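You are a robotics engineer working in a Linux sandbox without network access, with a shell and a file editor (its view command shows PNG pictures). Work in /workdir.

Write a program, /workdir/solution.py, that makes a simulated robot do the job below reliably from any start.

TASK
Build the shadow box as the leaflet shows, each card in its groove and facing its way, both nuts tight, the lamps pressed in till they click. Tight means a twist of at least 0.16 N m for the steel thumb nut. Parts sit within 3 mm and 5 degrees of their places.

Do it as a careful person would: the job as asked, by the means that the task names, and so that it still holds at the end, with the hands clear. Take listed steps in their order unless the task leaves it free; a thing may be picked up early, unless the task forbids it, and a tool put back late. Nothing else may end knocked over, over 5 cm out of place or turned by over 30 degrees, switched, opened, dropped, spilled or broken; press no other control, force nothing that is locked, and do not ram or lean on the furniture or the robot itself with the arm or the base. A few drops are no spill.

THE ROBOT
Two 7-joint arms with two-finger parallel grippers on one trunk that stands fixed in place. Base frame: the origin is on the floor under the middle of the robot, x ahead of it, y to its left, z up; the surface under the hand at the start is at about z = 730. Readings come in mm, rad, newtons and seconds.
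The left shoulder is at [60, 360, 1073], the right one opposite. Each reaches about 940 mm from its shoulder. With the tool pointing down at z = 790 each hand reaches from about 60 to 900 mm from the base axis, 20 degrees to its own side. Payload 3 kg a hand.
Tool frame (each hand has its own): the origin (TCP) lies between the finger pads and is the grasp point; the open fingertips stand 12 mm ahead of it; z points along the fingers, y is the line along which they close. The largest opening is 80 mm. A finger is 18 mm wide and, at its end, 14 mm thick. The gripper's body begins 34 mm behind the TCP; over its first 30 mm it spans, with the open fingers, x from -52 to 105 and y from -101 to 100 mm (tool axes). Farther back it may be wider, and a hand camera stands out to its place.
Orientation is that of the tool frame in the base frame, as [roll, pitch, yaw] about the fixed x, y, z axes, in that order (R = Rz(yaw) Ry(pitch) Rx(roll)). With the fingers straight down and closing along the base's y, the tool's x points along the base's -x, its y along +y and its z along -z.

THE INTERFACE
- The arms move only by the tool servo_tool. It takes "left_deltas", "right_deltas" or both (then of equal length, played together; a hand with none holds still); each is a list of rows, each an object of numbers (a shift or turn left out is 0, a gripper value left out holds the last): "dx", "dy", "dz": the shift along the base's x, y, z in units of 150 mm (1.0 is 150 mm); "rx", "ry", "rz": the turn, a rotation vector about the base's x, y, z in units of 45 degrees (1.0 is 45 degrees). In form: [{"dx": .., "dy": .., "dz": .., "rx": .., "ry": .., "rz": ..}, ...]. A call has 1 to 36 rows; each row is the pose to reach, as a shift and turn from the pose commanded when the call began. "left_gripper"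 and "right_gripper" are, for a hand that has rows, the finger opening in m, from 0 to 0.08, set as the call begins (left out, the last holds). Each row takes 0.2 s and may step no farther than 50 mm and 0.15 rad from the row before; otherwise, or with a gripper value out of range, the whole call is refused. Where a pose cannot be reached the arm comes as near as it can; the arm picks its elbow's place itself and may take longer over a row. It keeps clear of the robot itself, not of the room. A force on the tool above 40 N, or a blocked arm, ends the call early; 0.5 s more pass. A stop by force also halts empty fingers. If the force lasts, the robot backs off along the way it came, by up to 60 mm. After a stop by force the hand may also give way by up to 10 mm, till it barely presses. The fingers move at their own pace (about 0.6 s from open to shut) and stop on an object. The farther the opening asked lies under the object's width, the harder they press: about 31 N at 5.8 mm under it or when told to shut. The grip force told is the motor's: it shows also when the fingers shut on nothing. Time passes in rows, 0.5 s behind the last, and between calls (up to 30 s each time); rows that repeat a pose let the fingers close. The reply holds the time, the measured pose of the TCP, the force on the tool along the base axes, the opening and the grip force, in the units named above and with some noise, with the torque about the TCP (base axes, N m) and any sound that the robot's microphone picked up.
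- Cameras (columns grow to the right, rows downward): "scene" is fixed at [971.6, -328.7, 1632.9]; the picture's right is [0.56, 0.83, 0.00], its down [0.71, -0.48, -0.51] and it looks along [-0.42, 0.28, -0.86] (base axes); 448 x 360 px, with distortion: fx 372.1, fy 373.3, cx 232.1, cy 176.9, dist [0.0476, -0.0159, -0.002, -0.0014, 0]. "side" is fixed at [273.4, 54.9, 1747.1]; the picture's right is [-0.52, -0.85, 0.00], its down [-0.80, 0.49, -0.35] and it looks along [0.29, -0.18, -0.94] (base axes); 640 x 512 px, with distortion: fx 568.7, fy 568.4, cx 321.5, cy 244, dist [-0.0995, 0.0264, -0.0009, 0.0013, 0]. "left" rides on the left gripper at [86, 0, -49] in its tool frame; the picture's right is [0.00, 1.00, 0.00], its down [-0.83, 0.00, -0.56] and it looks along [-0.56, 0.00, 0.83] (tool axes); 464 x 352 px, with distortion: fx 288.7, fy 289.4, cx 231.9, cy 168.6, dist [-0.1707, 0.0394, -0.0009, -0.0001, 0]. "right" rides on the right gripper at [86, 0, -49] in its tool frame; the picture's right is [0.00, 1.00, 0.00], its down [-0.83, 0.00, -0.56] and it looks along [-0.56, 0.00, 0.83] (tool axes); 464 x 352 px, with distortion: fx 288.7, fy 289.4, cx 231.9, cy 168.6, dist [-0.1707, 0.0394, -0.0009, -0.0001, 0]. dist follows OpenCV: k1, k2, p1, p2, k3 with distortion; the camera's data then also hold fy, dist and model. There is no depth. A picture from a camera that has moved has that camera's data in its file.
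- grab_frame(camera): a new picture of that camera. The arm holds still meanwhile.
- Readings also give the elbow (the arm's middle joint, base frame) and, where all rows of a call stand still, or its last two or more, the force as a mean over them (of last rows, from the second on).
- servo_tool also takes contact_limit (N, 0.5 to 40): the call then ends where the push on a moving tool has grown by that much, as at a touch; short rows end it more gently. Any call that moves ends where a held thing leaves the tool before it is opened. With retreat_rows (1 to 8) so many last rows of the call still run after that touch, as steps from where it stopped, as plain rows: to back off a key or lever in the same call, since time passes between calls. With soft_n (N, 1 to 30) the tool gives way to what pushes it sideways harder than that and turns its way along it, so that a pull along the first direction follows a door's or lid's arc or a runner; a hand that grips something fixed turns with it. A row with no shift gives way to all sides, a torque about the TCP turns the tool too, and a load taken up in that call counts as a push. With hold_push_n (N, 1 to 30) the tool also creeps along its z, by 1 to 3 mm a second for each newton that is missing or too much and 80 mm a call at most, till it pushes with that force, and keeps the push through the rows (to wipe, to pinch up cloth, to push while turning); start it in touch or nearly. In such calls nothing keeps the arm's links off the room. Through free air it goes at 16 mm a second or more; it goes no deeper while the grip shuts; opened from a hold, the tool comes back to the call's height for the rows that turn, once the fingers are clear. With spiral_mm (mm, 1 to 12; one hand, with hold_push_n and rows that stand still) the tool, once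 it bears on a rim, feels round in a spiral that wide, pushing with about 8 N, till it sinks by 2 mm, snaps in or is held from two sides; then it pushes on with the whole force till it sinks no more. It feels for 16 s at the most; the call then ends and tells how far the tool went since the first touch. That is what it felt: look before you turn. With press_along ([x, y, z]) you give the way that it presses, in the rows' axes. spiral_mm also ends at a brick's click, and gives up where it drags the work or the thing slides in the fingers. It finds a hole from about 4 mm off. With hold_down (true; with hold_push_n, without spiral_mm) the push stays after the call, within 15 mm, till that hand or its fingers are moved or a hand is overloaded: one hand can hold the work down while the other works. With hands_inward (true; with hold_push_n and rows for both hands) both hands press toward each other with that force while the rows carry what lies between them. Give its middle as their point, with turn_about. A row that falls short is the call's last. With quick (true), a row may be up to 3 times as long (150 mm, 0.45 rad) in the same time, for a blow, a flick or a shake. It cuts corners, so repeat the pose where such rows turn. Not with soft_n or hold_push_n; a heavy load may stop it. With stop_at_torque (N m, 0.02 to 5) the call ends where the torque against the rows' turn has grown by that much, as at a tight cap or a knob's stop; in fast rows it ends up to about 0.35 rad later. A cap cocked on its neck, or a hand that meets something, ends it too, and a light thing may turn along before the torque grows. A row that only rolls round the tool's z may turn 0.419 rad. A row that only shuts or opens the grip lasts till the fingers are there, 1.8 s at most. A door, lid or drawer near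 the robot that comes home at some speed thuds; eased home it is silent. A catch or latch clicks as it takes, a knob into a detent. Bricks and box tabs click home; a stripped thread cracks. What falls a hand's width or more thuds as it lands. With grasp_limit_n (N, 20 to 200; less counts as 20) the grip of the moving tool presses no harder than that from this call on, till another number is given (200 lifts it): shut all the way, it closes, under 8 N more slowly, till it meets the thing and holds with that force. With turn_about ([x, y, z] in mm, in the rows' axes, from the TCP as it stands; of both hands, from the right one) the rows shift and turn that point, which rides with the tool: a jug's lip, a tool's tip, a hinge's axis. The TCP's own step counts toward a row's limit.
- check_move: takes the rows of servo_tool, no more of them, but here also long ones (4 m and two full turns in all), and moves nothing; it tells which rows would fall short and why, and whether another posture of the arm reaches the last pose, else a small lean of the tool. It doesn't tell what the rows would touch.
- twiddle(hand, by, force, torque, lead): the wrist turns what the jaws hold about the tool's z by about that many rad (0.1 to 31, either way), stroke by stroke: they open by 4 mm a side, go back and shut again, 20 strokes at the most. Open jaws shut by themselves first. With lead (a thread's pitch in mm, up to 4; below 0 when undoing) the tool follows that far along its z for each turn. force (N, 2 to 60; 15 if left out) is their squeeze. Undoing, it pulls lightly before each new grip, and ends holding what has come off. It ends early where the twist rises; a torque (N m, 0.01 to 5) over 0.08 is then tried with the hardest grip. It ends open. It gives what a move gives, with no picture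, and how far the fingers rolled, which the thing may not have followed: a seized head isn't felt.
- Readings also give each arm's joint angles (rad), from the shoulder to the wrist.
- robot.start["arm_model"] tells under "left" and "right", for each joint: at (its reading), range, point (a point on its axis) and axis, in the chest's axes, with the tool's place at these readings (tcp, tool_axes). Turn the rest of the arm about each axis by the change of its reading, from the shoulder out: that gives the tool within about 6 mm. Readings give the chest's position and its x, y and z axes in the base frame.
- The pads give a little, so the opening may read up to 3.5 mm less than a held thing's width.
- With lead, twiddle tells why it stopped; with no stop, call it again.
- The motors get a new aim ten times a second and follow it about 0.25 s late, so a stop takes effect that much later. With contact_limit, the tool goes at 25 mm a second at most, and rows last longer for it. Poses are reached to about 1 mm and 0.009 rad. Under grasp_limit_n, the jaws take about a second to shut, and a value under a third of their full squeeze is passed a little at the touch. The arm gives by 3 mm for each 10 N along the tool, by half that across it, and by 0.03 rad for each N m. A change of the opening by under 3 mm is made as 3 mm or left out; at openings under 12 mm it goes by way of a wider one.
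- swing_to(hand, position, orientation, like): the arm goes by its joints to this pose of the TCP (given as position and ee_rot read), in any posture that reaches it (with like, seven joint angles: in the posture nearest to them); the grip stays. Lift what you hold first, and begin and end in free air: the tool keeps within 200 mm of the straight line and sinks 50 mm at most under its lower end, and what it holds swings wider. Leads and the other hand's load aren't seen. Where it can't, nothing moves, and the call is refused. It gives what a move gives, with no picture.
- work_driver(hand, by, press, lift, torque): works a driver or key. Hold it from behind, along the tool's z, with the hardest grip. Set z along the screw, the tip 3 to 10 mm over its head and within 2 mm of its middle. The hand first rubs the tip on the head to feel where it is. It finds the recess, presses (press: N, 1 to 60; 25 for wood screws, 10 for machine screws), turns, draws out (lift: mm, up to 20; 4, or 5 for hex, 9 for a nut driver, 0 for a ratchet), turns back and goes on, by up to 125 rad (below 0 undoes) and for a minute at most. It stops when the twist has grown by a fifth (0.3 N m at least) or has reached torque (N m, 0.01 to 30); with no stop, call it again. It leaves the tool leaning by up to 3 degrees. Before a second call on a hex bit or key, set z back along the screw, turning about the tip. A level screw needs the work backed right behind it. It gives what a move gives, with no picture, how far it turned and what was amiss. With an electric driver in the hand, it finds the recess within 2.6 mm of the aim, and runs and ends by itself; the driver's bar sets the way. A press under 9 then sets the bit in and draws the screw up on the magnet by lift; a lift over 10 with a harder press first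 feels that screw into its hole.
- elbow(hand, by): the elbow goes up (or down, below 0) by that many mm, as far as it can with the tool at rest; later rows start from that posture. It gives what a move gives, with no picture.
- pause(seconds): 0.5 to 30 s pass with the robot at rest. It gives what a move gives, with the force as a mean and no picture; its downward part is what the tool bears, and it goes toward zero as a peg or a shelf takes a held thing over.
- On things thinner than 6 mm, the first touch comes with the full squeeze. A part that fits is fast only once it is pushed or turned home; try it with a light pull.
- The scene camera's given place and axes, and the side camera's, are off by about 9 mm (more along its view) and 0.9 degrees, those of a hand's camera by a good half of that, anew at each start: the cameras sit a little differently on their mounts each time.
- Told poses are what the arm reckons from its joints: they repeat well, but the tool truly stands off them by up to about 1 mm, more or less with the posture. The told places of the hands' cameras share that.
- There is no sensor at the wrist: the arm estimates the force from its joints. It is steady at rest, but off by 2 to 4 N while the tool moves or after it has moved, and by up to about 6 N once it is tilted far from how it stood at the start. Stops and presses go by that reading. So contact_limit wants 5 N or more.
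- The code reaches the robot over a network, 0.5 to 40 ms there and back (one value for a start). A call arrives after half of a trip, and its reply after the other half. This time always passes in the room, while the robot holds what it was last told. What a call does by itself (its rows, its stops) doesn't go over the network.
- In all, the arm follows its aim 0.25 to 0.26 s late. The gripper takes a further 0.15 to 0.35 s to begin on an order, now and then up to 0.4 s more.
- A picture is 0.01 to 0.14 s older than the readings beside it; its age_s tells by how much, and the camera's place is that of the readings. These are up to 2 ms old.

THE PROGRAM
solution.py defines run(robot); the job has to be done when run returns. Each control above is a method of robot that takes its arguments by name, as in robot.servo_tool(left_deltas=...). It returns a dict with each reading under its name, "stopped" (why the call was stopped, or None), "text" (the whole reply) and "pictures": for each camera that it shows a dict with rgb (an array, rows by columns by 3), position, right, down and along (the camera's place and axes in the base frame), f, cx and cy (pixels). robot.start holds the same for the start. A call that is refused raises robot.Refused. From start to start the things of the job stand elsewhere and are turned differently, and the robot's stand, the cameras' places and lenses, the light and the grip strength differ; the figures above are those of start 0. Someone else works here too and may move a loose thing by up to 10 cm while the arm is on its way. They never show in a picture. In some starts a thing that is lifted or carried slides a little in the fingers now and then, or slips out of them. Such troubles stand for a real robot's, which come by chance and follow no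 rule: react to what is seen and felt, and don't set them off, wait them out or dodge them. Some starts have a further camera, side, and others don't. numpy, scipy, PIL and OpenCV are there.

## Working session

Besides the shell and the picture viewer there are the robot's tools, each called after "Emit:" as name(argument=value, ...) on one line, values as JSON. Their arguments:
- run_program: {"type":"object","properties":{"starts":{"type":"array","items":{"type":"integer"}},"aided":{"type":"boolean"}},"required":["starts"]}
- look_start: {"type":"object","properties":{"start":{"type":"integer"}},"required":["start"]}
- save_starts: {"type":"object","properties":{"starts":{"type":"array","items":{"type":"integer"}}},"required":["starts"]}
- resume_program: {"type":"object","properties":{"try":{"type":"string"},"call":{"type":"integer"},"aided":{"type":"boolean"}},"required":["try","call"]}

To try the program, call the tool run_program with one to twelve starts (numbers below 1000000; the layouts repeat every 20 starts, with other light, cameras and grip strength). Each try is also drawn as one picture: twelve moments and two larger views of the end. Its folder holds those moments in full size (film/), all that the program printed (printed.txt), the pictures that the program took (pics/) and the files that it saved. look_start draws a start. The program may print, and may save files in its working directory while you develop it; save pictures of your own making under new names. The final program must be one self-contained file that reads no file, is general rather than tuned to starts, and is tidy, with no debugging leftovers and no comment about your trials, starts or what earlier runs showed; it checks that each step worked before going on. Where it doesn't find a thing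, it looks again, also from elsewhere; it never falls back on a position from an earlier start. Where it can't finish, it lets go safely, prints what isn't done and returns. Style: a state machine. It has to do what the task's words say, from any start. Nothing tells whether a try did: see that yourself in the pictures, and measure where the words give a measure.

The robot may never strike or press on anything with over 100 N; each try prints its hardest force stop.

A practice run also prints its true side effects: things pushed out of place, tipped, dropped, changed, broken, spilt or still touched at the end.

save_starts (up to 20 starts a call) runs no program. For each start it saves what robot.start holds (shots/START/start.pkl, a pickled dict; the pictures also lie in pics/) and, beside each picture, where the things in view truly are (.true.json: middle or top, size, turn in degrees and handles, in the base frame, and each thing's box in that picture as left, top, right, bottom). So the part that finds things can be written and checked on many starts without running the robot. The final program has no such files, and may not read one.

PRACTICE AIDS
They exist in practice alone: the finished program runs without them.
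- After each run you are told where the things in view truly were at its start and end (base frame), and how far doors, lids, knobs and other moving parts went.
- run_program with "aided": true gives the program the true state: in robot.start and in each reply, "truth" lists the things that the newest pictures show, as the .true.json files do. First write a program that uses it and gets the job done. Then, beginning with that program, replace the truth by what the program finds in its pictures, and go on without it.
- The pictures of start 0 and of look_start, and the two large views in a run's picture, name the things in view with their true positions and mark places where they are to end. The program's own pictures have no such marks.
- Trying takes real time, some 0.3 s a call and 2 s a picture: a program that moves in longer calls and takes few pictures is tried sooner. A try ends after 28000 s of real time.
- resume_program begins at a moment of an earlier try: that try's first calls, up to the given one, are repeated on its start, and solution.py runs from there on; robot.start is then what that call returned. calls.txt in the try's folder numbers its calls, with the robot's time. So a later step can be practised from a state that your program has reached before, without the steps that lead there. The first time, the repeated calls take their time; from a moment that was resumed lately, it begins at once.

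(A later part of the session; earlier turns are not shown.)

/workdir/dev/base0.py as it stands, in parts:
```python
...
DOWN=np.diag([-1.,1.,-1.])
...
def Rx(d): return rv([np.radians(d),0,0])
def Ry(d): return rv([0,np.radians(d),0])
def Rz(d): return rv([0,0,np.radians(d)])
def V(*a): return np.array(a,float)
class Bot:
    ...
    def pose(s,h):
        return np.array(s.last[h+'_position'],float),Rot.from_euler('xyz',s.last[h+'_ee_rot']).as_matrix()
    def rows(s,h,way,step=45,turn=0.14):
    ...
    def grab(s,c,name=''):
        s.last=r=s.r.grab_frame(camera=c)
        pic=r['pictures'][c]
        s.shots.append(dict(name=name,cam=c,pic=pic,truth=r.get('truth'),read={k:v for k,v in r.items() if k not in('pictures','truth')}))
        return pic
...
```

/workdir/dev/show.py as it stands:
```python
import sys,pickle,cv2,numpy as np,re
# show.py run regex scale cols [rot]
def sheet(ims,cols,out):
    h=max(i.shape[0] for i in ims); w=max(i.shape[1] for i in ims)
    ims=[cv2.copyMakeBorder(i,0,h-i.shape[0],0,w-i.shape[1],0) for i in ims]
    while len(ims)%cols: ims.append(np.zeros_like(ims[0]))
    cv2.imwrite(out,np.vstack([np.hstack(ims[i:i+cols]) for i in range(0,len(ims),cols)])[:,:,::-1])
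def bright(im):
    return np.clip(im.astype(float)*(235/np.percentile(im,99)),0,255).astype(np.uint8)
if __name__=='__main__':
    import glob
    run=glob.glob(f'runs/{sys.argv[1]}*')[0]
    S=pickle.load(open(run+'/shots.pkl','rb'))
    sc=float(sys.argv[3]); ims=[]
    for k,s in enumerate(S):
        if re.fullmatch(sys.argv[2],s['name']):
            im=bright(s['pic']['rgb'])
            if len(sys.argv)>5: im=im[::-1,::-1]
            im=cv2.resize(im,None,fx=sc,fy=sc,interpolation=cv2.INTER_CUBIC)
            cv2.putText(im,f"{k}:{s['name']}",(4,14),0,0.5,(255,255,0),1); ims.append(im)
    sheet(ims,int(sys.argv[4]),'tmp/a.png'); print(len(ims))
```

View /workdir/tmp/a.png

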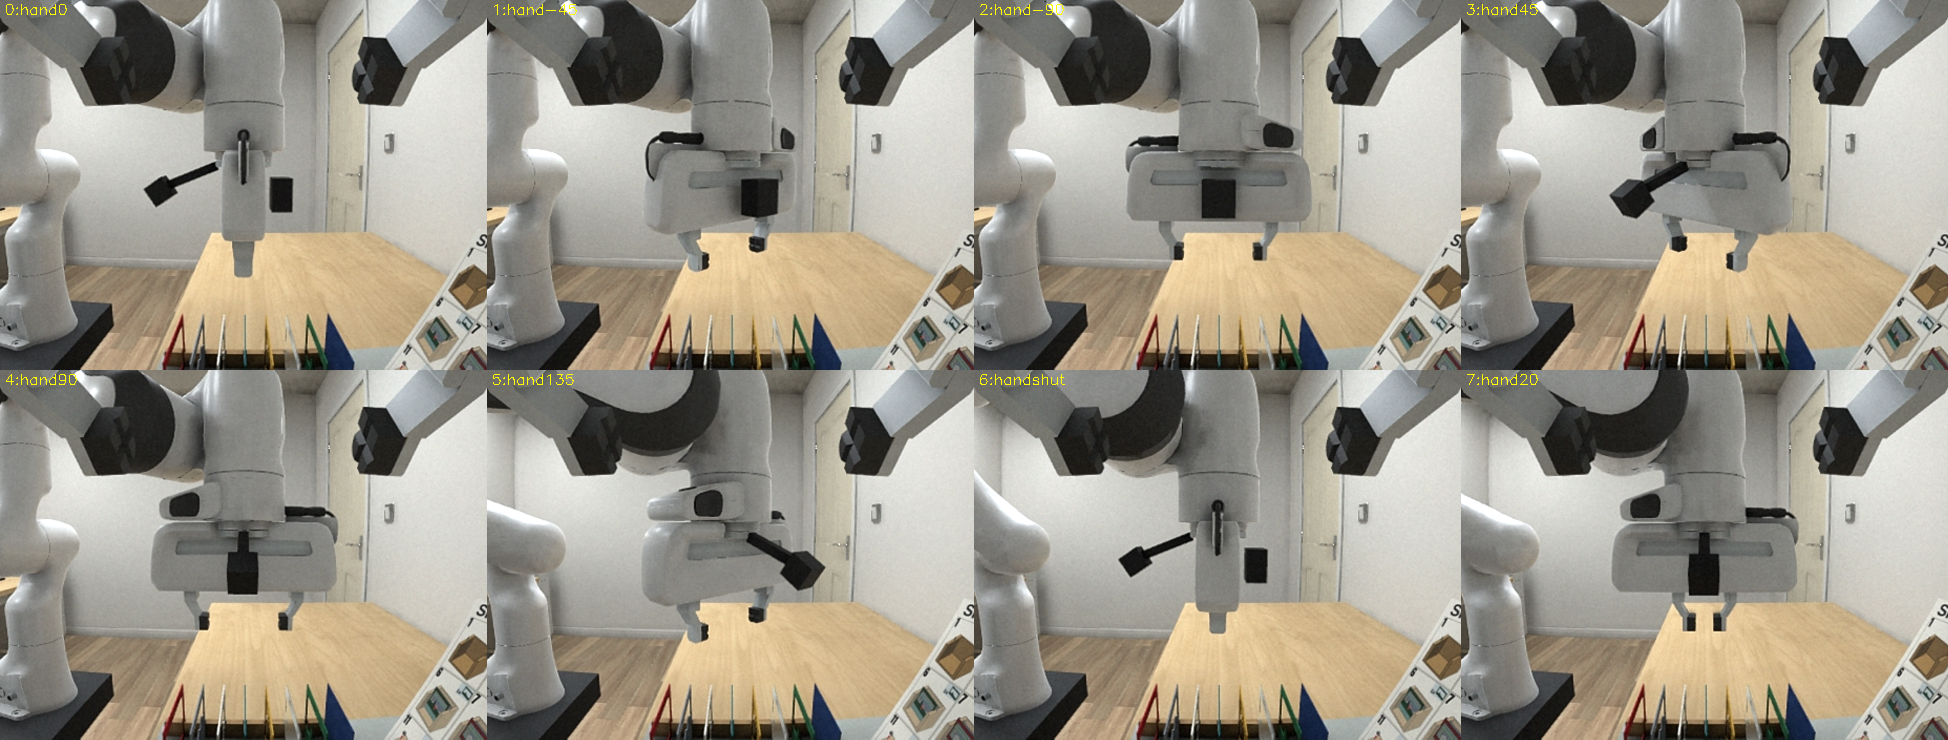

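```bash
cd /workdir; cat > dev/vis.py <<'E'
import numpy as np,cv2,pickle,glob
from scipy.spatial.transform import Rotation as Rot
def load(run): return pickle.load(open(glob.glob(f'/workdir/runs/{run}*')[0]+'/shots.pkl','rb'))
def axes(p):
    M=np.array([p['right'],p['down'],p['along']],float).T
    u,_,vt=np.linalg.svd(M); return u@vt
def camRt(p,corr=None):
    R=axes(p); t=np.array(p['position'],float)
    if corr is not None:
        t=t+R@corr[:3]; R=R@Rot.from_rotvec(corr[3:6]).as_matrix()
    return R,t
def proj(p,X,corr=None):
    R,t=camRt(p,corr); c=(np.asarray(X,float)-t)@R
    x=c[...,0]/c[...,2]; y=c[...,1]/c[...,2]; k1,k2,p1,p2,k3=p['dist']; r=x*x+y*y; g=1+k1*r+k2*r*r
    return np.stack([p['f']*(x*g+2*p1*x*y+p2*(r+2*x*x))+p['cx'],p['fy']*(y*g+p1*(r+2*y*y)+2*p2*x*y)+p['cy']],-1)
def norm(p,uv):
    K=np.array([[p['f'],0,p['cx']],[0,p['fy'],p['cy']],[0,0,1]])
    return cv2.undistortPointsIter(np.asarray(uv,float).reshape(-1,1,2),K,np.array(p['dist'],float),None,None,(3,30,1e-9)).reshape(-1,2)
def rays(p,uv,corr=None):
    R,t=camRt(p,corr); n=norm(p,uv); d=np.c_[n,np.ones(len(n))]@R.T
    return t,d/np.linalg.norm(d,axis=1)[:,None]
def ortho(p,O,U,Vv,ur,vr,s,corr=None,grid=10,gain=True):
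    u=np.arange(ur[0],ur[1],1/s*np.sign(ur[1]-ur[0])); v=np.arange(vr[0],vr[1],1/s*np.sign(vr[1]-vr[0]))
    X=np.array(O,float)+u[None,:,None]*np.array(U,float)+v[:,None,None]*np.array(Vv,float)
    q=proj(p,X,corr).astype(np.float32)
    rgb=p['rgb']
    if gain: rgb=np.clip(rgb*(235/np.percentile(rgb,99)),0,255).astype(np.uint8)
    im=cv2.remap(rgb,q[...,0],q[...,1],cv2.INTER_CUBIC)
    if grid:
        ov=im.copy()
        for a in range(int(np.ceil(min(ur)/grid))*grid,int(max(ur)),grid):
            i=int(round(abs(a-ur[0])*s)); cv2.line(ov,(i,0),(i,im.shape[0]),(255,0,0) if a==0 else (0,255,255),1)
            if a%(2*grid)==0: cv2.putText(im,str(a),(i-8,10),0,0.35,(255,0,255),1); cv2.putText(ov,str(a),(i-8,10),0,0.35,(255,0,255),1)
        for a in range(int(np.ceil(min(vr)/grid))*grid,int(max(vr)),grid):
            i=int(round(abs(a-vr[0])*s)); cv2.line(ov,(0,i),(im.shape[1],i),(255,0,0) if a==0 else (0,255,255),1)
            if a%(2*grid)==0: cv2.putText(im,str(a),(0,i+3),0,0.35,(255,0,255),1); cv2.putText(ov,str(a),(0,i+3),0,0.35,(255,0,255),1)
        im=cv2.addWeighted(im,0.72,ov,0.28,0)
    return im
def toolpose(s,h): r=s['read']; return np.array(r[h+'_position']),Rot.from_euler('xyz',r[h+'_ee_rot']).as_matrix()
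E
cat > tmp/ba.py <<'E'
import sys; sys.path.insert(0,'/workdir/dev')
from vis import *
from scipy.optimize import least_squares
def calib(S,verbose=True):
    sift=cv2.SIFT_create(contrastThreshold=0.015)
    F=[]
    for s in S:
        g=cv2.cvtColor(s['pic']['rgb'],cv2.COLOR_RGB2GRAY); g=np.clip(g*(235/np.percentile(g,99)),0,255).astype(np.uint8)
        m=np.full(g.shape,255,np.uint8); m[235:,:150]=0; m[235:,310:]=0
        k,d=sift.detectAndCompute(g,m)
        F.append((norm(s['pic'],np.array([x.pt for x in k])-0.25),d))
    bf=cv2.BFMatcher(); A=[]
    for i in range(len(S)):
        for j in range(i):
            if np.linalg.norm(S[i]['pic']['position']-S[j]['pic']['position'])<30: continue
            for m,n in bf.knnMatch(F[i][1],F[j][1],k=2):
                if m.distance<0.7*n.distance: A.append((i,j,*F[i][0][m.queryIdx],*F[j][0][m.trainIdx]))
    A=np.array(A); I=A[:,0].astype(int); J=A[:,1].astype(int)
    a=np.c_[A[:,2:4],np.ones(len(A))]; b=np.c_[A[:,4:6],np.ones(len(A))]
    def res(x,sel):
        Rt=[camRt(s['pic'],x*[1,1,1,1e-3,1e-3,1e-3]) for s in S]; R=np.array([r for r,_ in Rt]); t=np.array([t for _,t in Rt])
        da=np.einsum('nij,nj->ni',R[I[sel]],a[sel]); db=np.einsum('nij,nj->ni',R[J[sel]],b[sel]); bl=t[I[sel]]-t[J[sel]]
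        na=np.cross(bl,db); nb=np.cross(bl,da)
        return 289*(da*na).sum(1)/np.sqrt((na**2).sum(1)+(nb**2).sum(1))
    x=np.zeros(6); al=np.ones(len(A),bool)
    for th,fs in((15,3),(4,1),(2,0.5)):
        sel=abs(res(x,al))<th
        r=least_squares(res,x,args=(sel,),loss='cauchy',f_scale=fs); x=r.x
    if verbose: print(len(A),sel.sum(),np.round(x,2),'mad',np.median(abs(r.fun)))
    return x*[1,1,1,1e-3,1e-3,1e-3]
if __name__=='__main__':
    S=load(sys.argv[1]); out={}
    for h in('left','right'):
        T=[s for s in S if s['cam']==h and not s['name'].startswith('hand')]
        out[h]=calib(T); calib(T[::2]); calib(T[1::2])
    pickle.dump(out,open(f'/workdir/tmp/corr{sys.argv[1]}.pkl','wb'))
E
python3 tmp/ba.py 004
cat > tmp/h.py <<'E'
import sys; sys.path.insert(0,'/workdir/dev')
from vis import *; from show import sheet
S={s['name']:s for s in load('004')}; c=pickle.load(open('tmp/corr004.pkl','rb'))['right']
ims=[]
for n,ax in(('hand0',0),('hand-90',1),('hand20',1)):
    p,R=toolpose(S[n],'left'); ims.append(ortho(S[n]['pic'],p,R[:,ax],R[:,2],(-120,125),(-290,25),2.6,c))
sheet(ims,3,'tmp/a.png')
E
python3 tmp/h.py
```

```text
4881 2267 [ 8.78 -0.41 -2.12 -2.59  0.74  9.22] mad 0.3427881790356285
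1176 534 [ 8.25 -0.23 -2.02 -3.06  0.88 10.02] mad 0.21015193089045986
1140 605 [ 8.54 -0.13 -2.27 -1.65  2.17  9.76] mad 0.267203997577633
6163 2911 [ 0.43  2.06 -4.86  2.07 -1.11  1.34] mad 0.2813434285496575
1583 770 [ 0.18  2.47 -5.15  2.54 -1.41  2.45] mad 0.23118529506331176
1464 750 [ 0.23  1.88 -5.12  1.63 -0.03  1.2 ] mad 0.2649865853283924Traceback (most recent call last):
  File "/workdir/tmp/h.py", line 6, in <module>
    p,R=toolpose(S[n],'left'); ims.append(ortho(S[n]['pic'],p,R[:,ax],R[:,2],(-120,125),(-290,25),2.6,c))
        ~~~~~~~~^^^^^^^^^^^^^
  File "/workdir/dev/vis.py", line 39, in toolpose
    def toolpose(s,h): r=s['read']; return np.array(r[h+'_position']),Rot.from_euler('xyz',r[h+'_ee_rot']).as_matrix()
                                                    ~^^^^^^^^^^^^^^^
KeyError: 'left_position'
```

View /workdir/tmp/a.png

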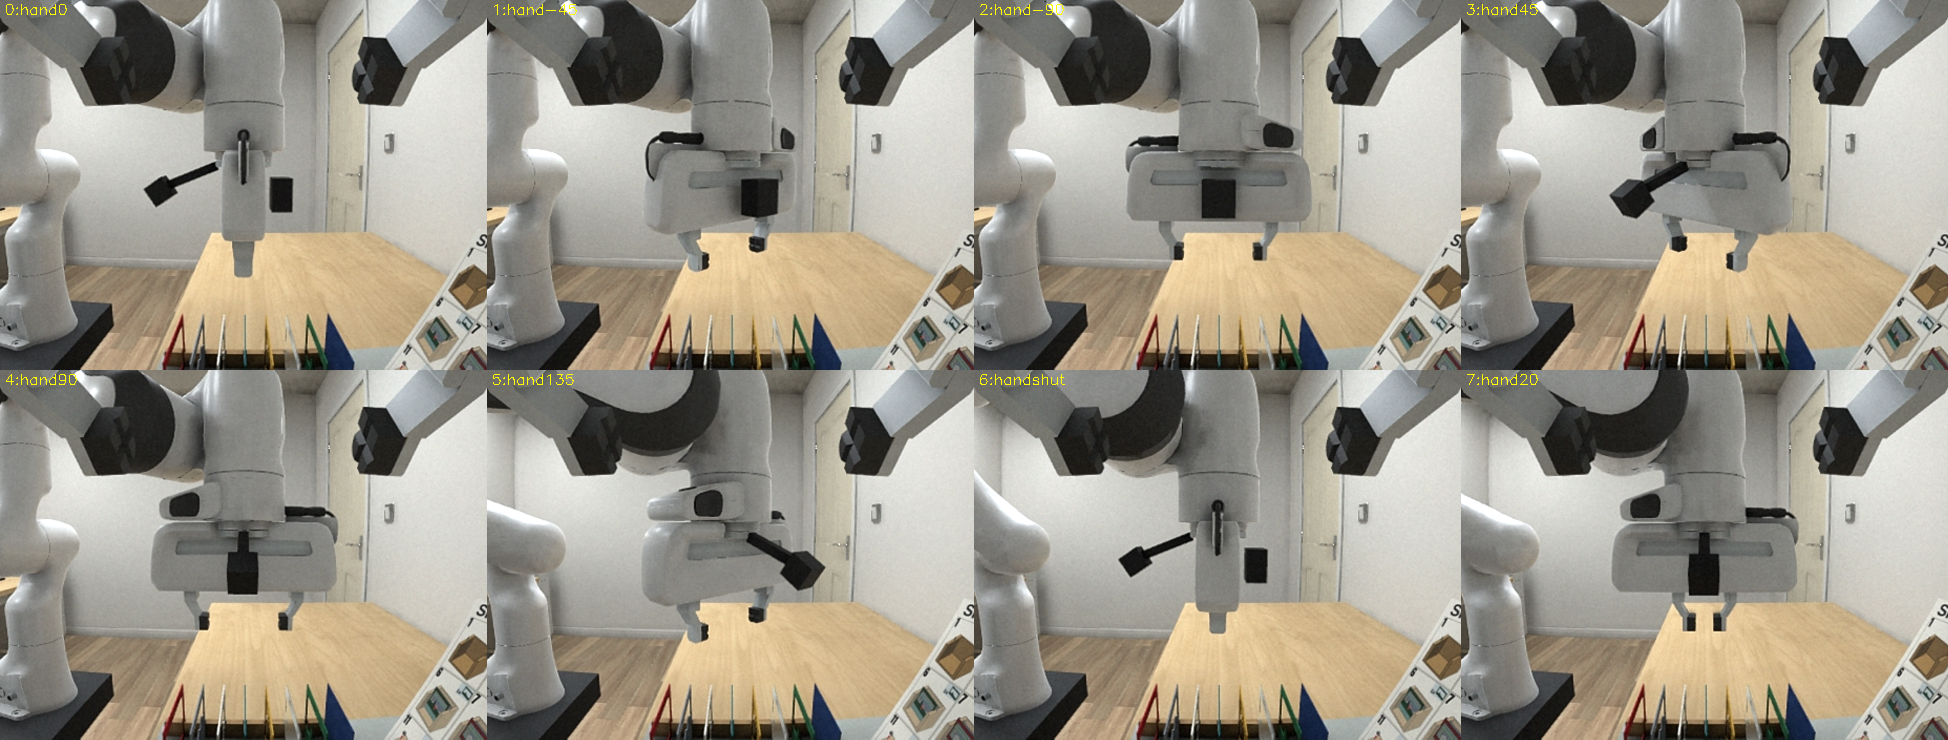

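```bash
cd /workdir; python3 - <<'E'
s=open('dev/base0.py').read()
s=s.replace("s.last=r=s.r.grab_frame(camera=c)","r=s.r.grab_frame(camera=c)").replace("read={k:v for k,v in r.items()","read={k:v for k,v in s.last.items()")
open('dev/base0.py','w').write(s)
E
cat > tmp/h.py <<'E'
import sys; sys.path.insert(0,'/workdir/dev')
from vis import *; from show import sheet; from base0 import *
S={s['name']:s for s in load('004')}; c=pickle.load(open('tmp/corr004.pkl','rb'))['right']
print(S['hand0']['read'].keys(), {k:v for k,v in S['hand0']['pic'].items() if k!='rgb'})
ims=[]
for n,ax,a in(('hand0',0,0),('hand-90',1,-90),('hand20',1,90)):
    p,R=V(500,130,1000),Rz(a)@DOWN; ims.append(ortho(S[n]['pic'],p,R[:,ax],R[:,2],(-120,125),(-250,25),2.4,c))
sheet(ims,3,'tmp/a.png')
E
python3 tmp/h.py
```

```text
dict_keys(['stopped', 'text', 'taken']) {'position': array([ 501.6, -199.8, 1098.3]), 'right': array([-1.    , -0.0054, -0.0032]), 'down': array([-0.0037,  0.1024,  0.9947]), 'along': array([-0.0051,  0.9947, -0.1025]), 'f': 288.7, 'cx': 231.9, 'cy': 168.6, 'fy': 289.4, 'dist': array([-1.707e-01,  3.940e-02, -9.000e-04, -1.000e-04,  0.000e+00]), 'model': 'radial', 'age_s': 0.046}
```

View /workdir/tmp/a.png

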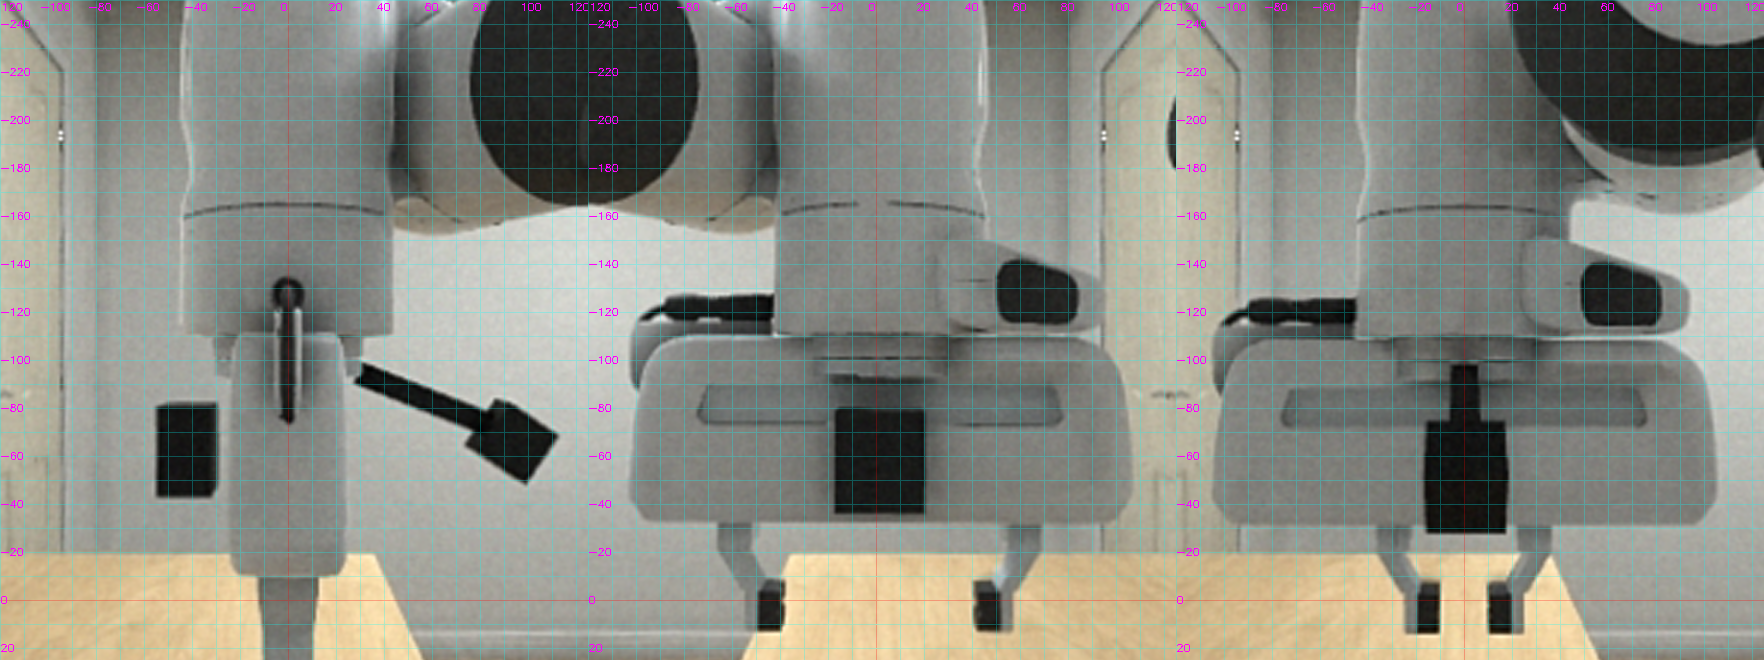

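```bash
cd /workdir
cat > tmp/h.py <<'E'
import sys; sys.path.insert(0,'/workdir/dev')
from vis import *; from show import sheet; from base0 import *
S={s['name']:s for s in load('004')}; c=pickle.load(open('tmp/corr004.pkl','rb'))
C=V(538,-5,0)
def tri(obs):
    A=np.zeros((3,3)); b=np.zeros(3)
    for n,uv in obs:
        t,d=rays(S[n]['pic'],[uv],c[S[n]['cam']]); M=np.eye(3)-np.outer(d[0],d[0]); A+=M; b+=M@t
    return np.linalg.solve(A,b)
# height of the rim by photo-consistency
for h in('left','right'):
    out=[]
    for z in np.arange(842,856,1.):
        ims=[cv2.cvtColor(ortho(s['pic'],C+V(0,0,z),(1,0,0),(0,1,0),(-80,80),(-92,92),1.5,c[h],0),cv2.COLOR_RGB2GRAY).astype(np.float32) for n,s in S.items() if n.startswith('case_'+h)]
        g=[np.hypot(cv2.Sobel(cv2.GaussianBlur(i,(0,0),1),-1,1,0),cv2.Sobel(cv2.GaussianBlur(i,(0,0),1),-1,0,1)) for i in ims]
        out.append((z,round(float((np.median(g,0)**2).mean()),1)))
    print(h,out)
ims=[]
for n,y in(('casenear_right_-1',-1),('casenear_right_1',1),('casenear_left_-1',-1),('casenear_left_1',1)):
    ims.append(ortho(S[n]['pic'],C+V(0,0,849),(1,0,0),(0,1,0),(-80,80),(y*54,y*90),11,c[S[n]['cam']],5))
sheet(ims,1,'tmp/a.png')
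E
python3 tmp/h.py
```

```text
left [(np.float64(842.0), 1343.9), (np.float64(843.0), 1388.2), (np.float64(844.0), 1483.6), (np.float64(845.0), 1623.7), (np.float64(846.0), 1772.5), (np.float64(847.0), 1934.5), (np.float64(848.0), 2019.9), (np.float64(849.0), 1985.4), (np.float64(850.0), 1858.7), (np.float64(851.0), 1682.2), (np.float64(852.0), 1486.3), (np.float64(853.0), 1327.5), (np.float64(854.0), 1208.8), (np.float64(855.0), 1120.8)]
right [(np.float64(842.0), 959.1), (np.float64(843.0), 990.2), (np.float64(844.0), 1031.0), (np.float64(845.0), 1089.4), (np.float64(846.0), 1171.5), (np.float64(847.0), 1273.5), (np.float64(848.0), 1370.9), (np.float64(849.0), 1430.1), (np.float64(850.0), 1428.0), (np.float64(851.0), 1368.6), (np.float64(852.0), 1252.2), (np.float64(853.0), 1135.8), (np.float64(854.0), 1024.7), (np.float64(855.0), 946.8)]
```

View /workdir/tmp/a.png

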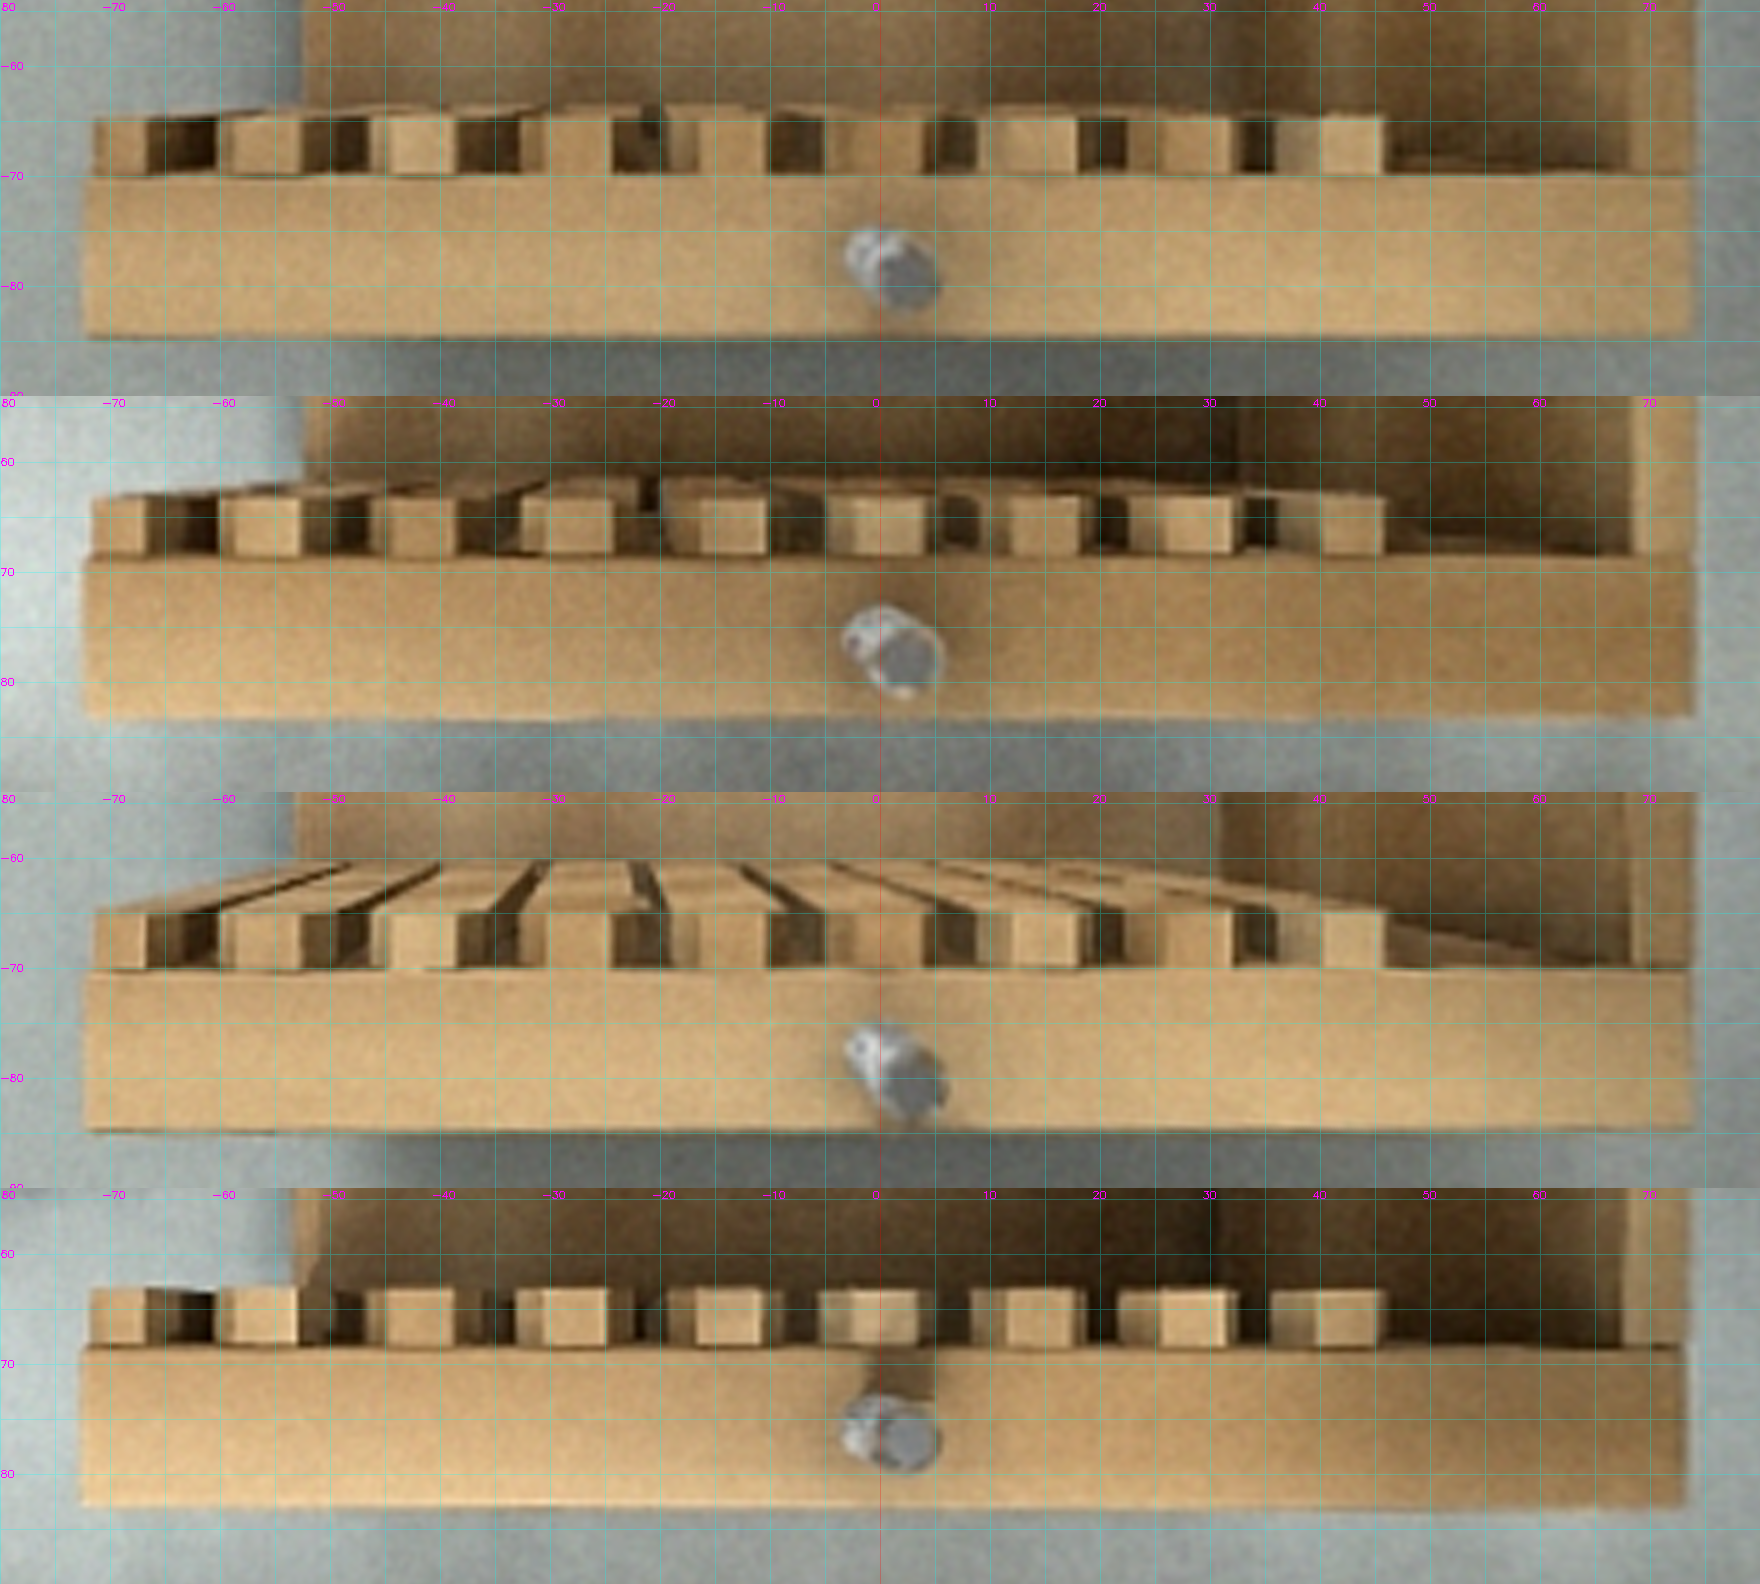

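```bash
cd /workdir
cat > tmp/h.py <<'E'
import sys; sys.path.insert(0,'/workdir/dev')
from vis import *; from show import sheet; from base0 import *
S={s['name']:s for s in load('004')}; c=pickle.load(open('tmp/corr004.pkl','rb'))
C=V(538,-5,0); L=V(598,-220,0)
def best(pref,O,ur,vr,zs):
    out=[]
    for z in zs:
        ims=[cv2.cvtColor(ortho(s['pic'],O+V(0,0,z),(1,0,0),(0,1,0),ur,vr,2,c[s['cam']],0),cv2.COLOR_RGB2GRAY).astype(np.float32) for n,s in S.items() if n.startswith(pref)]
        g=[np.hypot(cv2.Sobel(cv2.GaussianBlur(i,(0,0),1),-1,1,0),cv2.Sobel(cv2.GaussianBlur(i,(0,0),1),-1,0,1)) for i in ims]
        out.append((int(z),int((np.min(g,0)**2).mean())))
    print(pref,out)
best('lid_',L,(48,70),(-50,50),np.arange(741,752,1.))
best('lid_',L,(-12,12),(-40,40),np.arange(757,768,1.))
o=lambda n,O,ur,vr,s,g=5: ortho(S[n]['pic'],O,(1,0,0),(0,1,0),ur,vr,s,c[S[n]['cam']],g)
ims=[o('lid_0_25',L+V(0,0,745),(-80,80),(-90,90),4,10),o('small_0_25',C+V(0,0,769),(-165,-70),(-300,-165),5.3,5),o('small_0_25',C+V(0,0,750),(-175,-80),(-290,-155),5.3,5)]
cv2.imwrite('tmp/a.png',np.hstack([i[:715] for i in ims])[:,:,::-1])
ims=[o('rack_-90_25',C+V(0,215,769),(-175,145),(-80,80),2.9,10),o('case_left_0_25',C+V(0,0,745),(-100,100),(-100,100),2.3,10),ortho(S['case_left_-90_0']['pic'] if 0 else S['case_left_90_0']['pic'],C+V(0,-64,0),(1,0,0),(0,0,1),(-80,80),(870,730),3,c['left'],10)]
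a=cv2.imread('tmp/a.png'); b=np.hstack([cv2.copyMakeBorder(i,0,470-i.shape[0],0,0,0) for i in ims])[:,:,::-1]
w=max(a.shape[1],b.shape[1]); cv2.imwrite('tmp/a.png',np.vstack([cv2.copyMakeBorder(i,0,0,0,w-i.shape[1],0) for i in(a,b)]))
E
python3 tmp/h.py
```

```text
lid_ [(741, 137), (742, 285), (743, 633), (744, 1223), (745, 1601), (746, 1295), (747, 686), (748, 301), (749, 127), (750, 88), (751, 78)]
lid_ [(757, 155), (758, 180), (759, 203), (760, 257), (761, 319), (762, 331), (763, 263), (764, 193), (765, 140), (766, 112), (767, 97)]
```

View /workdir/tmp/a.png

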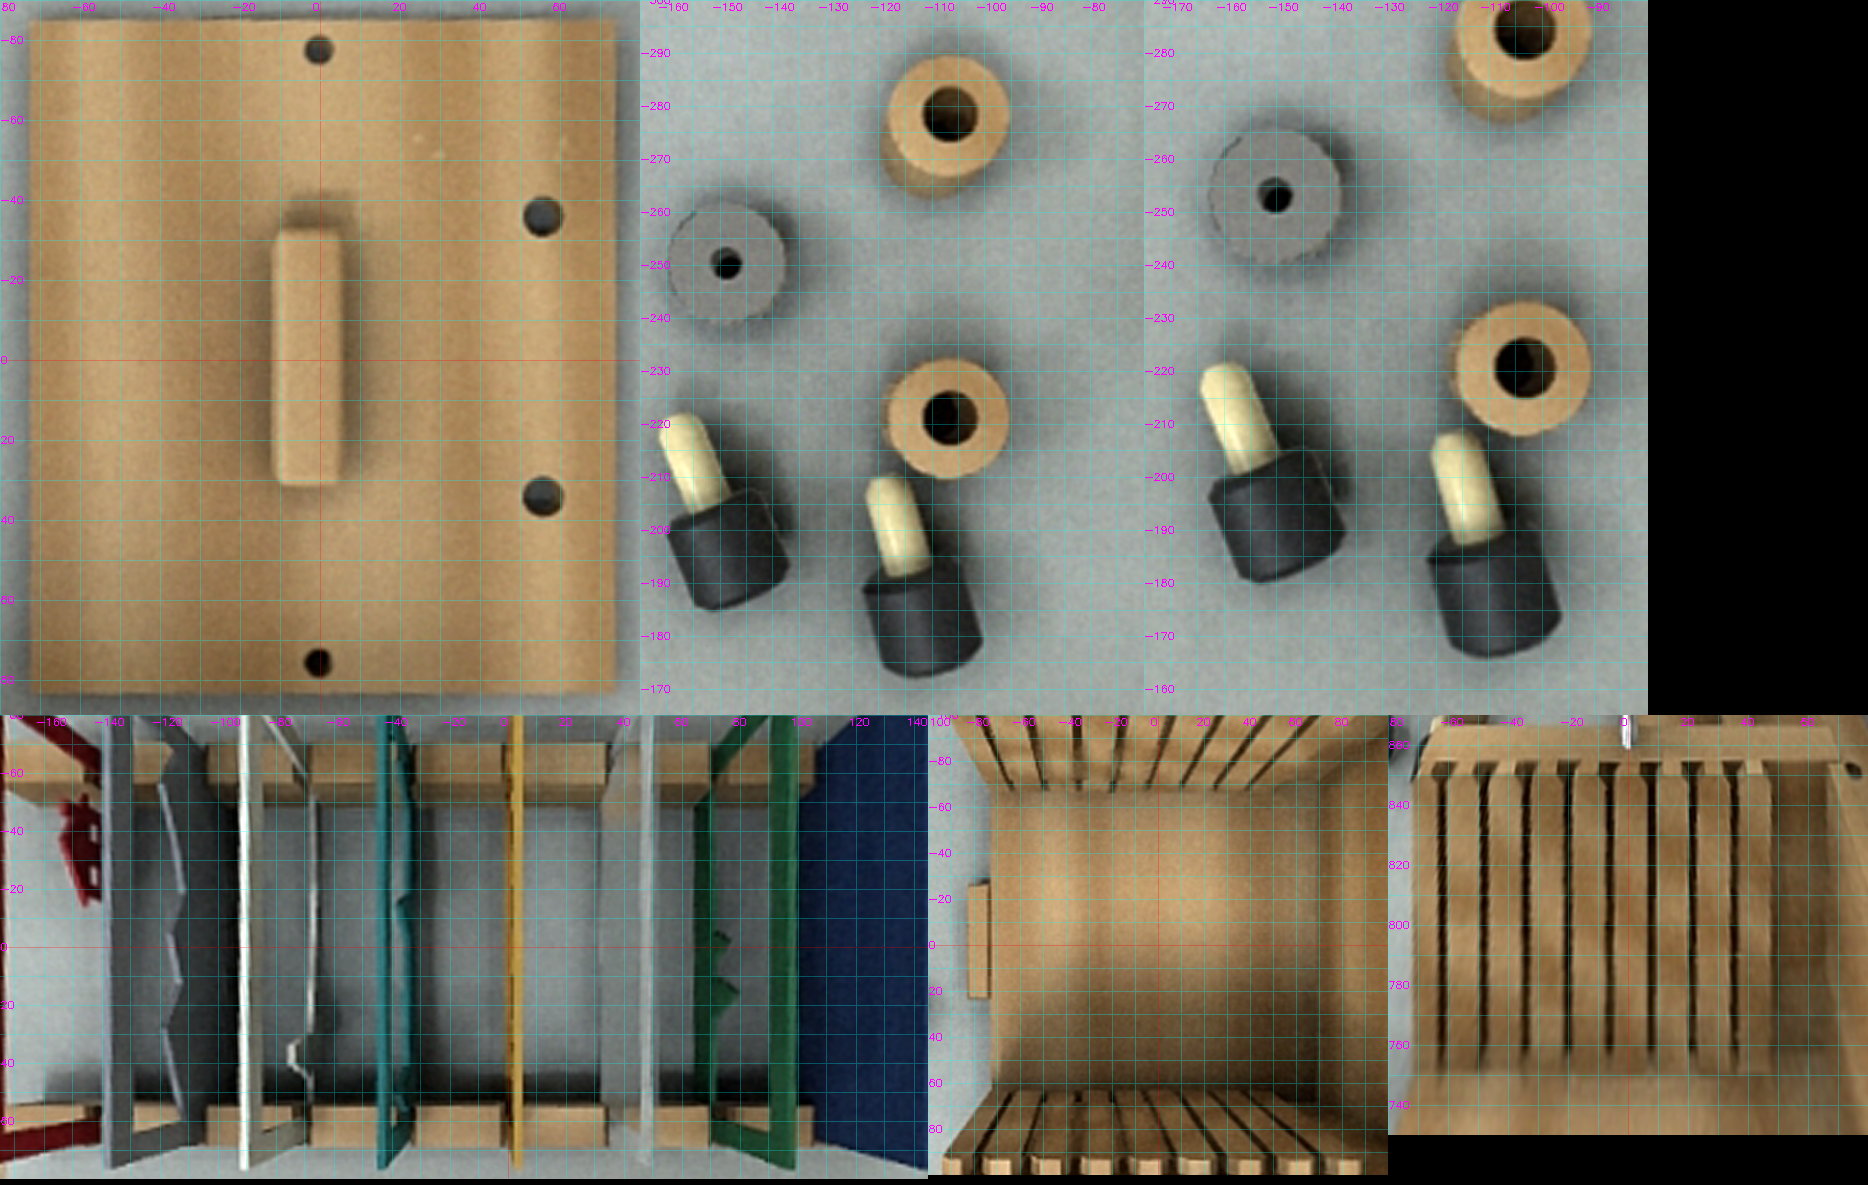

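```bash
cd /workdir
cat > tmp/h.py <<'E'
import sys; sys.path.insert(0,'/workdir/dev')
from vis import *; from show import sheet; from base0 import *
S=[s for s in load('004') if not s['name'].startswith('hand')]; c=pickle.load(open('tmp/corr004.pkl','rb'))
C=V(538,-5,0)
sift=cv2.SIFT_create(contrastThreshold=0.02); F=[]
for s in S:
    g=cv2.cvtColor(s['pic']['rgb'],cv2.COLOR_RGB2GRAY); g=np.clip(g*(235/np.percentile(g,99)),0,255).astype(np.uint8)
    k,d=sift.detectAndCompute(g,None); F.append((rays(s['pic'],np.array([x.pt for x in k])-0.25,c[s['cam']]),d))
bf=cv2.BFMatcher(); P=[]
for i in range(len(S)):
    for j in range(i):
        for m,n in bf.knnMatch(F[i][1],F[j][1],k=2):
            if m.distance>0.7*n.distance: continue
            t1,d1=F[i][0][0],F[i][0][1][m.queryIdx]; t2,d2=F[j][0][0],F[j][0][1][m.trainIdx]
            if d1@d2>0.97: continue
            l=np.linalg.lstsq(np.c_[d1,-d2],t2-t1,rcond=None)[0]; a=t1+l[0]*d1; b=t2+l[1]*d2
            if np.linalg.norm(a-b)<1 and min(l)>100: P.append((a+b)/2-C)
P=np.array(P); Q=P[(P[:,0]>165)&(P[:,2]>750)&(abs(P[:,1])<205)&(P[:,0]<350)]
for th in(50,10,3,2):
    k=np.polyfit(Q[:,2]-739,Q[:,0],1); Q=Q[abs(np.polyval(k,Q[:,2]-739)-Q[:,0])<th]
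print(len(Q),k,np.degrees(np.arctan2(1,k[0])),Q[:,2].max())
Q=P[(np.hypot(P[:,0]+106,P[:,1]+220)<8)|(np.hypot(P[:,0]+106,P[:,1]+280)<8)]; print(np.round(Q,1))
E
python3 tmp/h.py
cat > tmp/gs.py <<'E'
import sys; sys.path.insert(0,'/workdir/dev')
from base0 import *
def box(x,y,z,d=6):
    g=np.stack(np.meshgrid(*[np.linspace(a,b,int((b-a)/d)+2) for a,b in(x,y,z)],indexing='ij'),-1).reshape(-1,3)
    lo=np.array([x[0],y[0],z[0]]); hi=np.array([x[1],y[1],z[1]])
    return g[((g==lo)|(g==hi)).sum(1)>=2]
def hand(w):
    P=[box((-9,9),sorted((s*w/2,s*(w/2+14))),(-8,12)) for s in(1,-1)]+[box((-10,10),sorted((s*(w/2+12),s*(w/2+26))),(-34,-22)) for s in(1,-1)]
    P+=[box((-18,18),(-101,101),(-100,-34)),box((-52,-28),(-16,16),(-80,-44))]
    c=np.array([(94,-49),(106,-67),(83,-82),(71,-65),(94,-49)]); 
    for a,b in zip(c,c[1:]):
        for t in np.linspace(0,1,4):
            for y in(-13,0,13): q=a+(b-a)*t; P.append([[q[0],y,q[1]]])
    for t in np.linspace(0,1,8): P.append([[28+52*t,0,-91+22*t]])
    for z in np.linspace(-107,-290,10):
        a=np.linspace(0,6.28,16); P.append(np.c_[44*np.cos(a),44*np.sin(a),a*0+z])
    return np.vstack(P)
def clear(P):
    q=np.abs(P-[0,0,55])-[73,84,55]; case=np.linalg.norm(np.maximum(q,0),axis=-1)+np.minimum(q.max(-1),0)
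    leaf=(172+0.51*P[...,2]-P[...,0])*0.891; leaf=np.maximum(leaf,np.maximum(np.abs(P[...,1])-210,P[...,2]-265))
    return np.minimum(np.minimum(case,leaf),P[...,2]+2).min(-1)
H=hand(36)
for it in[(109,-60),(145,-43),(117,-101),(131,-53),(133,95),(105,-58),(107,-31),(135,-58),(140,-42),(103,-60),(63,-121),(-44,-132),(-55,-115),(-98,-82),(-101,9),(120,-130),(120,-160),(145,-160)]:
    best=[]
    for yaw in range(0,360,10):
        for p in range(-35,55,5):
            for r in(-15,0,15):
                R=Rz(yaw)@DOWN@Ry(p)@Rx(r); Q=H@R.T
                z=3-Q[:60*4,2].min()
                off=R@V(0,0,4); best.append((round(float(clear(Q+V(it[0]-off[0],it[1]-off[1],max(z,15)))),1),yaw,p,r))
    best.sort(key=lambda b:-b[0]); print(it,best[:2],[b for b in best if b[3]==0][:1],[b for b in best if b[3]==0==b[2]][:1])
E
python3 tmp/gs.py
```

```text
3510 [  0.57664332 169.37071148] 60.0303881557663 905.7248373063512
[[-105.8 -220.1  761.8]
 [-105.7 -220.8  761. ]
 [-106.4 -221.3  759.6]
 [-105.7 -220.8  760.6]
 [-103.7 -214.3  758.9]
 [-106.  -220.3  761.4]
 [-105.2 -220.6  761.7]]
(109, -60) [(4.0, 330, 35, -15), (4.0, 340, 35, -15)] [(-2.7, 0, 30, 0)] [(-9.7, 130, 0, 0)]
(145, -43) [(1.4, 140, 5, 15), (-1.9, 140, 10, 15)] [(-2.0, 150, 15, 0)] [(-12.6, 30, 0, 0)]
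(117, -101) [(5.0, 0, -10, -15), (5.0, 0, -5, -15)] [(5.0, 10, 0, 0)] [(5.0, 10, 0, 0)]
(131, -53) [(0.3, 20, -5, -15), (-0.1, 130, -5, 15)] [(-4.8, 140, 10, 0)] [(-8.1, 30, 0, 0)]
(133, 95) [(5.0, 0, -20, 15), (5.0, 0, -15, 15)] [(5.0, 340, 0, 0)] [(5.0, 340, 0, 0)]
(105, -58) [(4.0, 340, 35, -15), (3.2, 330, 35, -15)] [(-2.0, 330, 35, 0)] [(-13.7, 130, 0, 0)]
(107, -31) [(4.0, 340, 35, -15), (1.8, 330, 35, -15)] [(-2.7, 0, 30, 0)] [(-18.0, 140, 0, 0)]
(135, -58) [(2.3, 20, -10, -15), (0.5, 20, -5, -15)] [(-3.0, 150, 10, 0)] [(-4.1, 30, 0, 0)]
(140, -42) [(-1.6, 140, 0, 15), (-1.7, 140, 5, 15)] [(-3.3, 150, 15, 0)] [(-11.4, 30, 0, 0)]
(103, -60) [(3.8, 340, 35, -15), (2.7, 10, 30, -15)] [(-0.2, 330, 35, 0)] [(-15.7, 130, 0, 0)]
(63, -121) [(5.0, 60, -35, -15), (5.0, 60, -30, -15)] [(5.0, 70, -35, 0)] [(-4.8, 150, 0, 0)]
(-44, -132) [(5.0, 20, -35, -15), (5.0, 30, -35, -15)] [(5.0, 30, -35, 0)] [(-2.1, 50, 0, 0)]
(-55, -115) [(5.0, 50, -35, -15), (5.0, 60, -35, -15)] [(5.0, 60, -35, 0)] [(-12.8, 30, 0, 0)]
(-98, -82) [(5.0, 0, -35, -15), (5.0, 0, -35, 0)] [(5.0, 0, -35, 0)] [(-8.8, 70, 0, 0)]
(-101, 9) [(5.0, 0, -35, -15), (5.0, 0, -35, 0)] [(5.0, 0, -35, 0)] [(-24.0, 0, 0, 0)]
(120, -130) [(5.0, 0, -10, -15), (5.0, 0, -10, 0)] [(5.0, 0, -10, 0)] [(5.0, 0, 0, 0)]
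(120, -160) [(5.0, 0, -15, 15), (5.0, 0, -10, -15)] [(5.0, 0, -10, 0)] [(5.0, 0, 0, 0)]
(145, -160) [(5.0, 0, -30, 15), (5.0, 0, -25, -15)] [(5.0, 0, -25, 0)] [(4.5, 0, 0, 0)]
```

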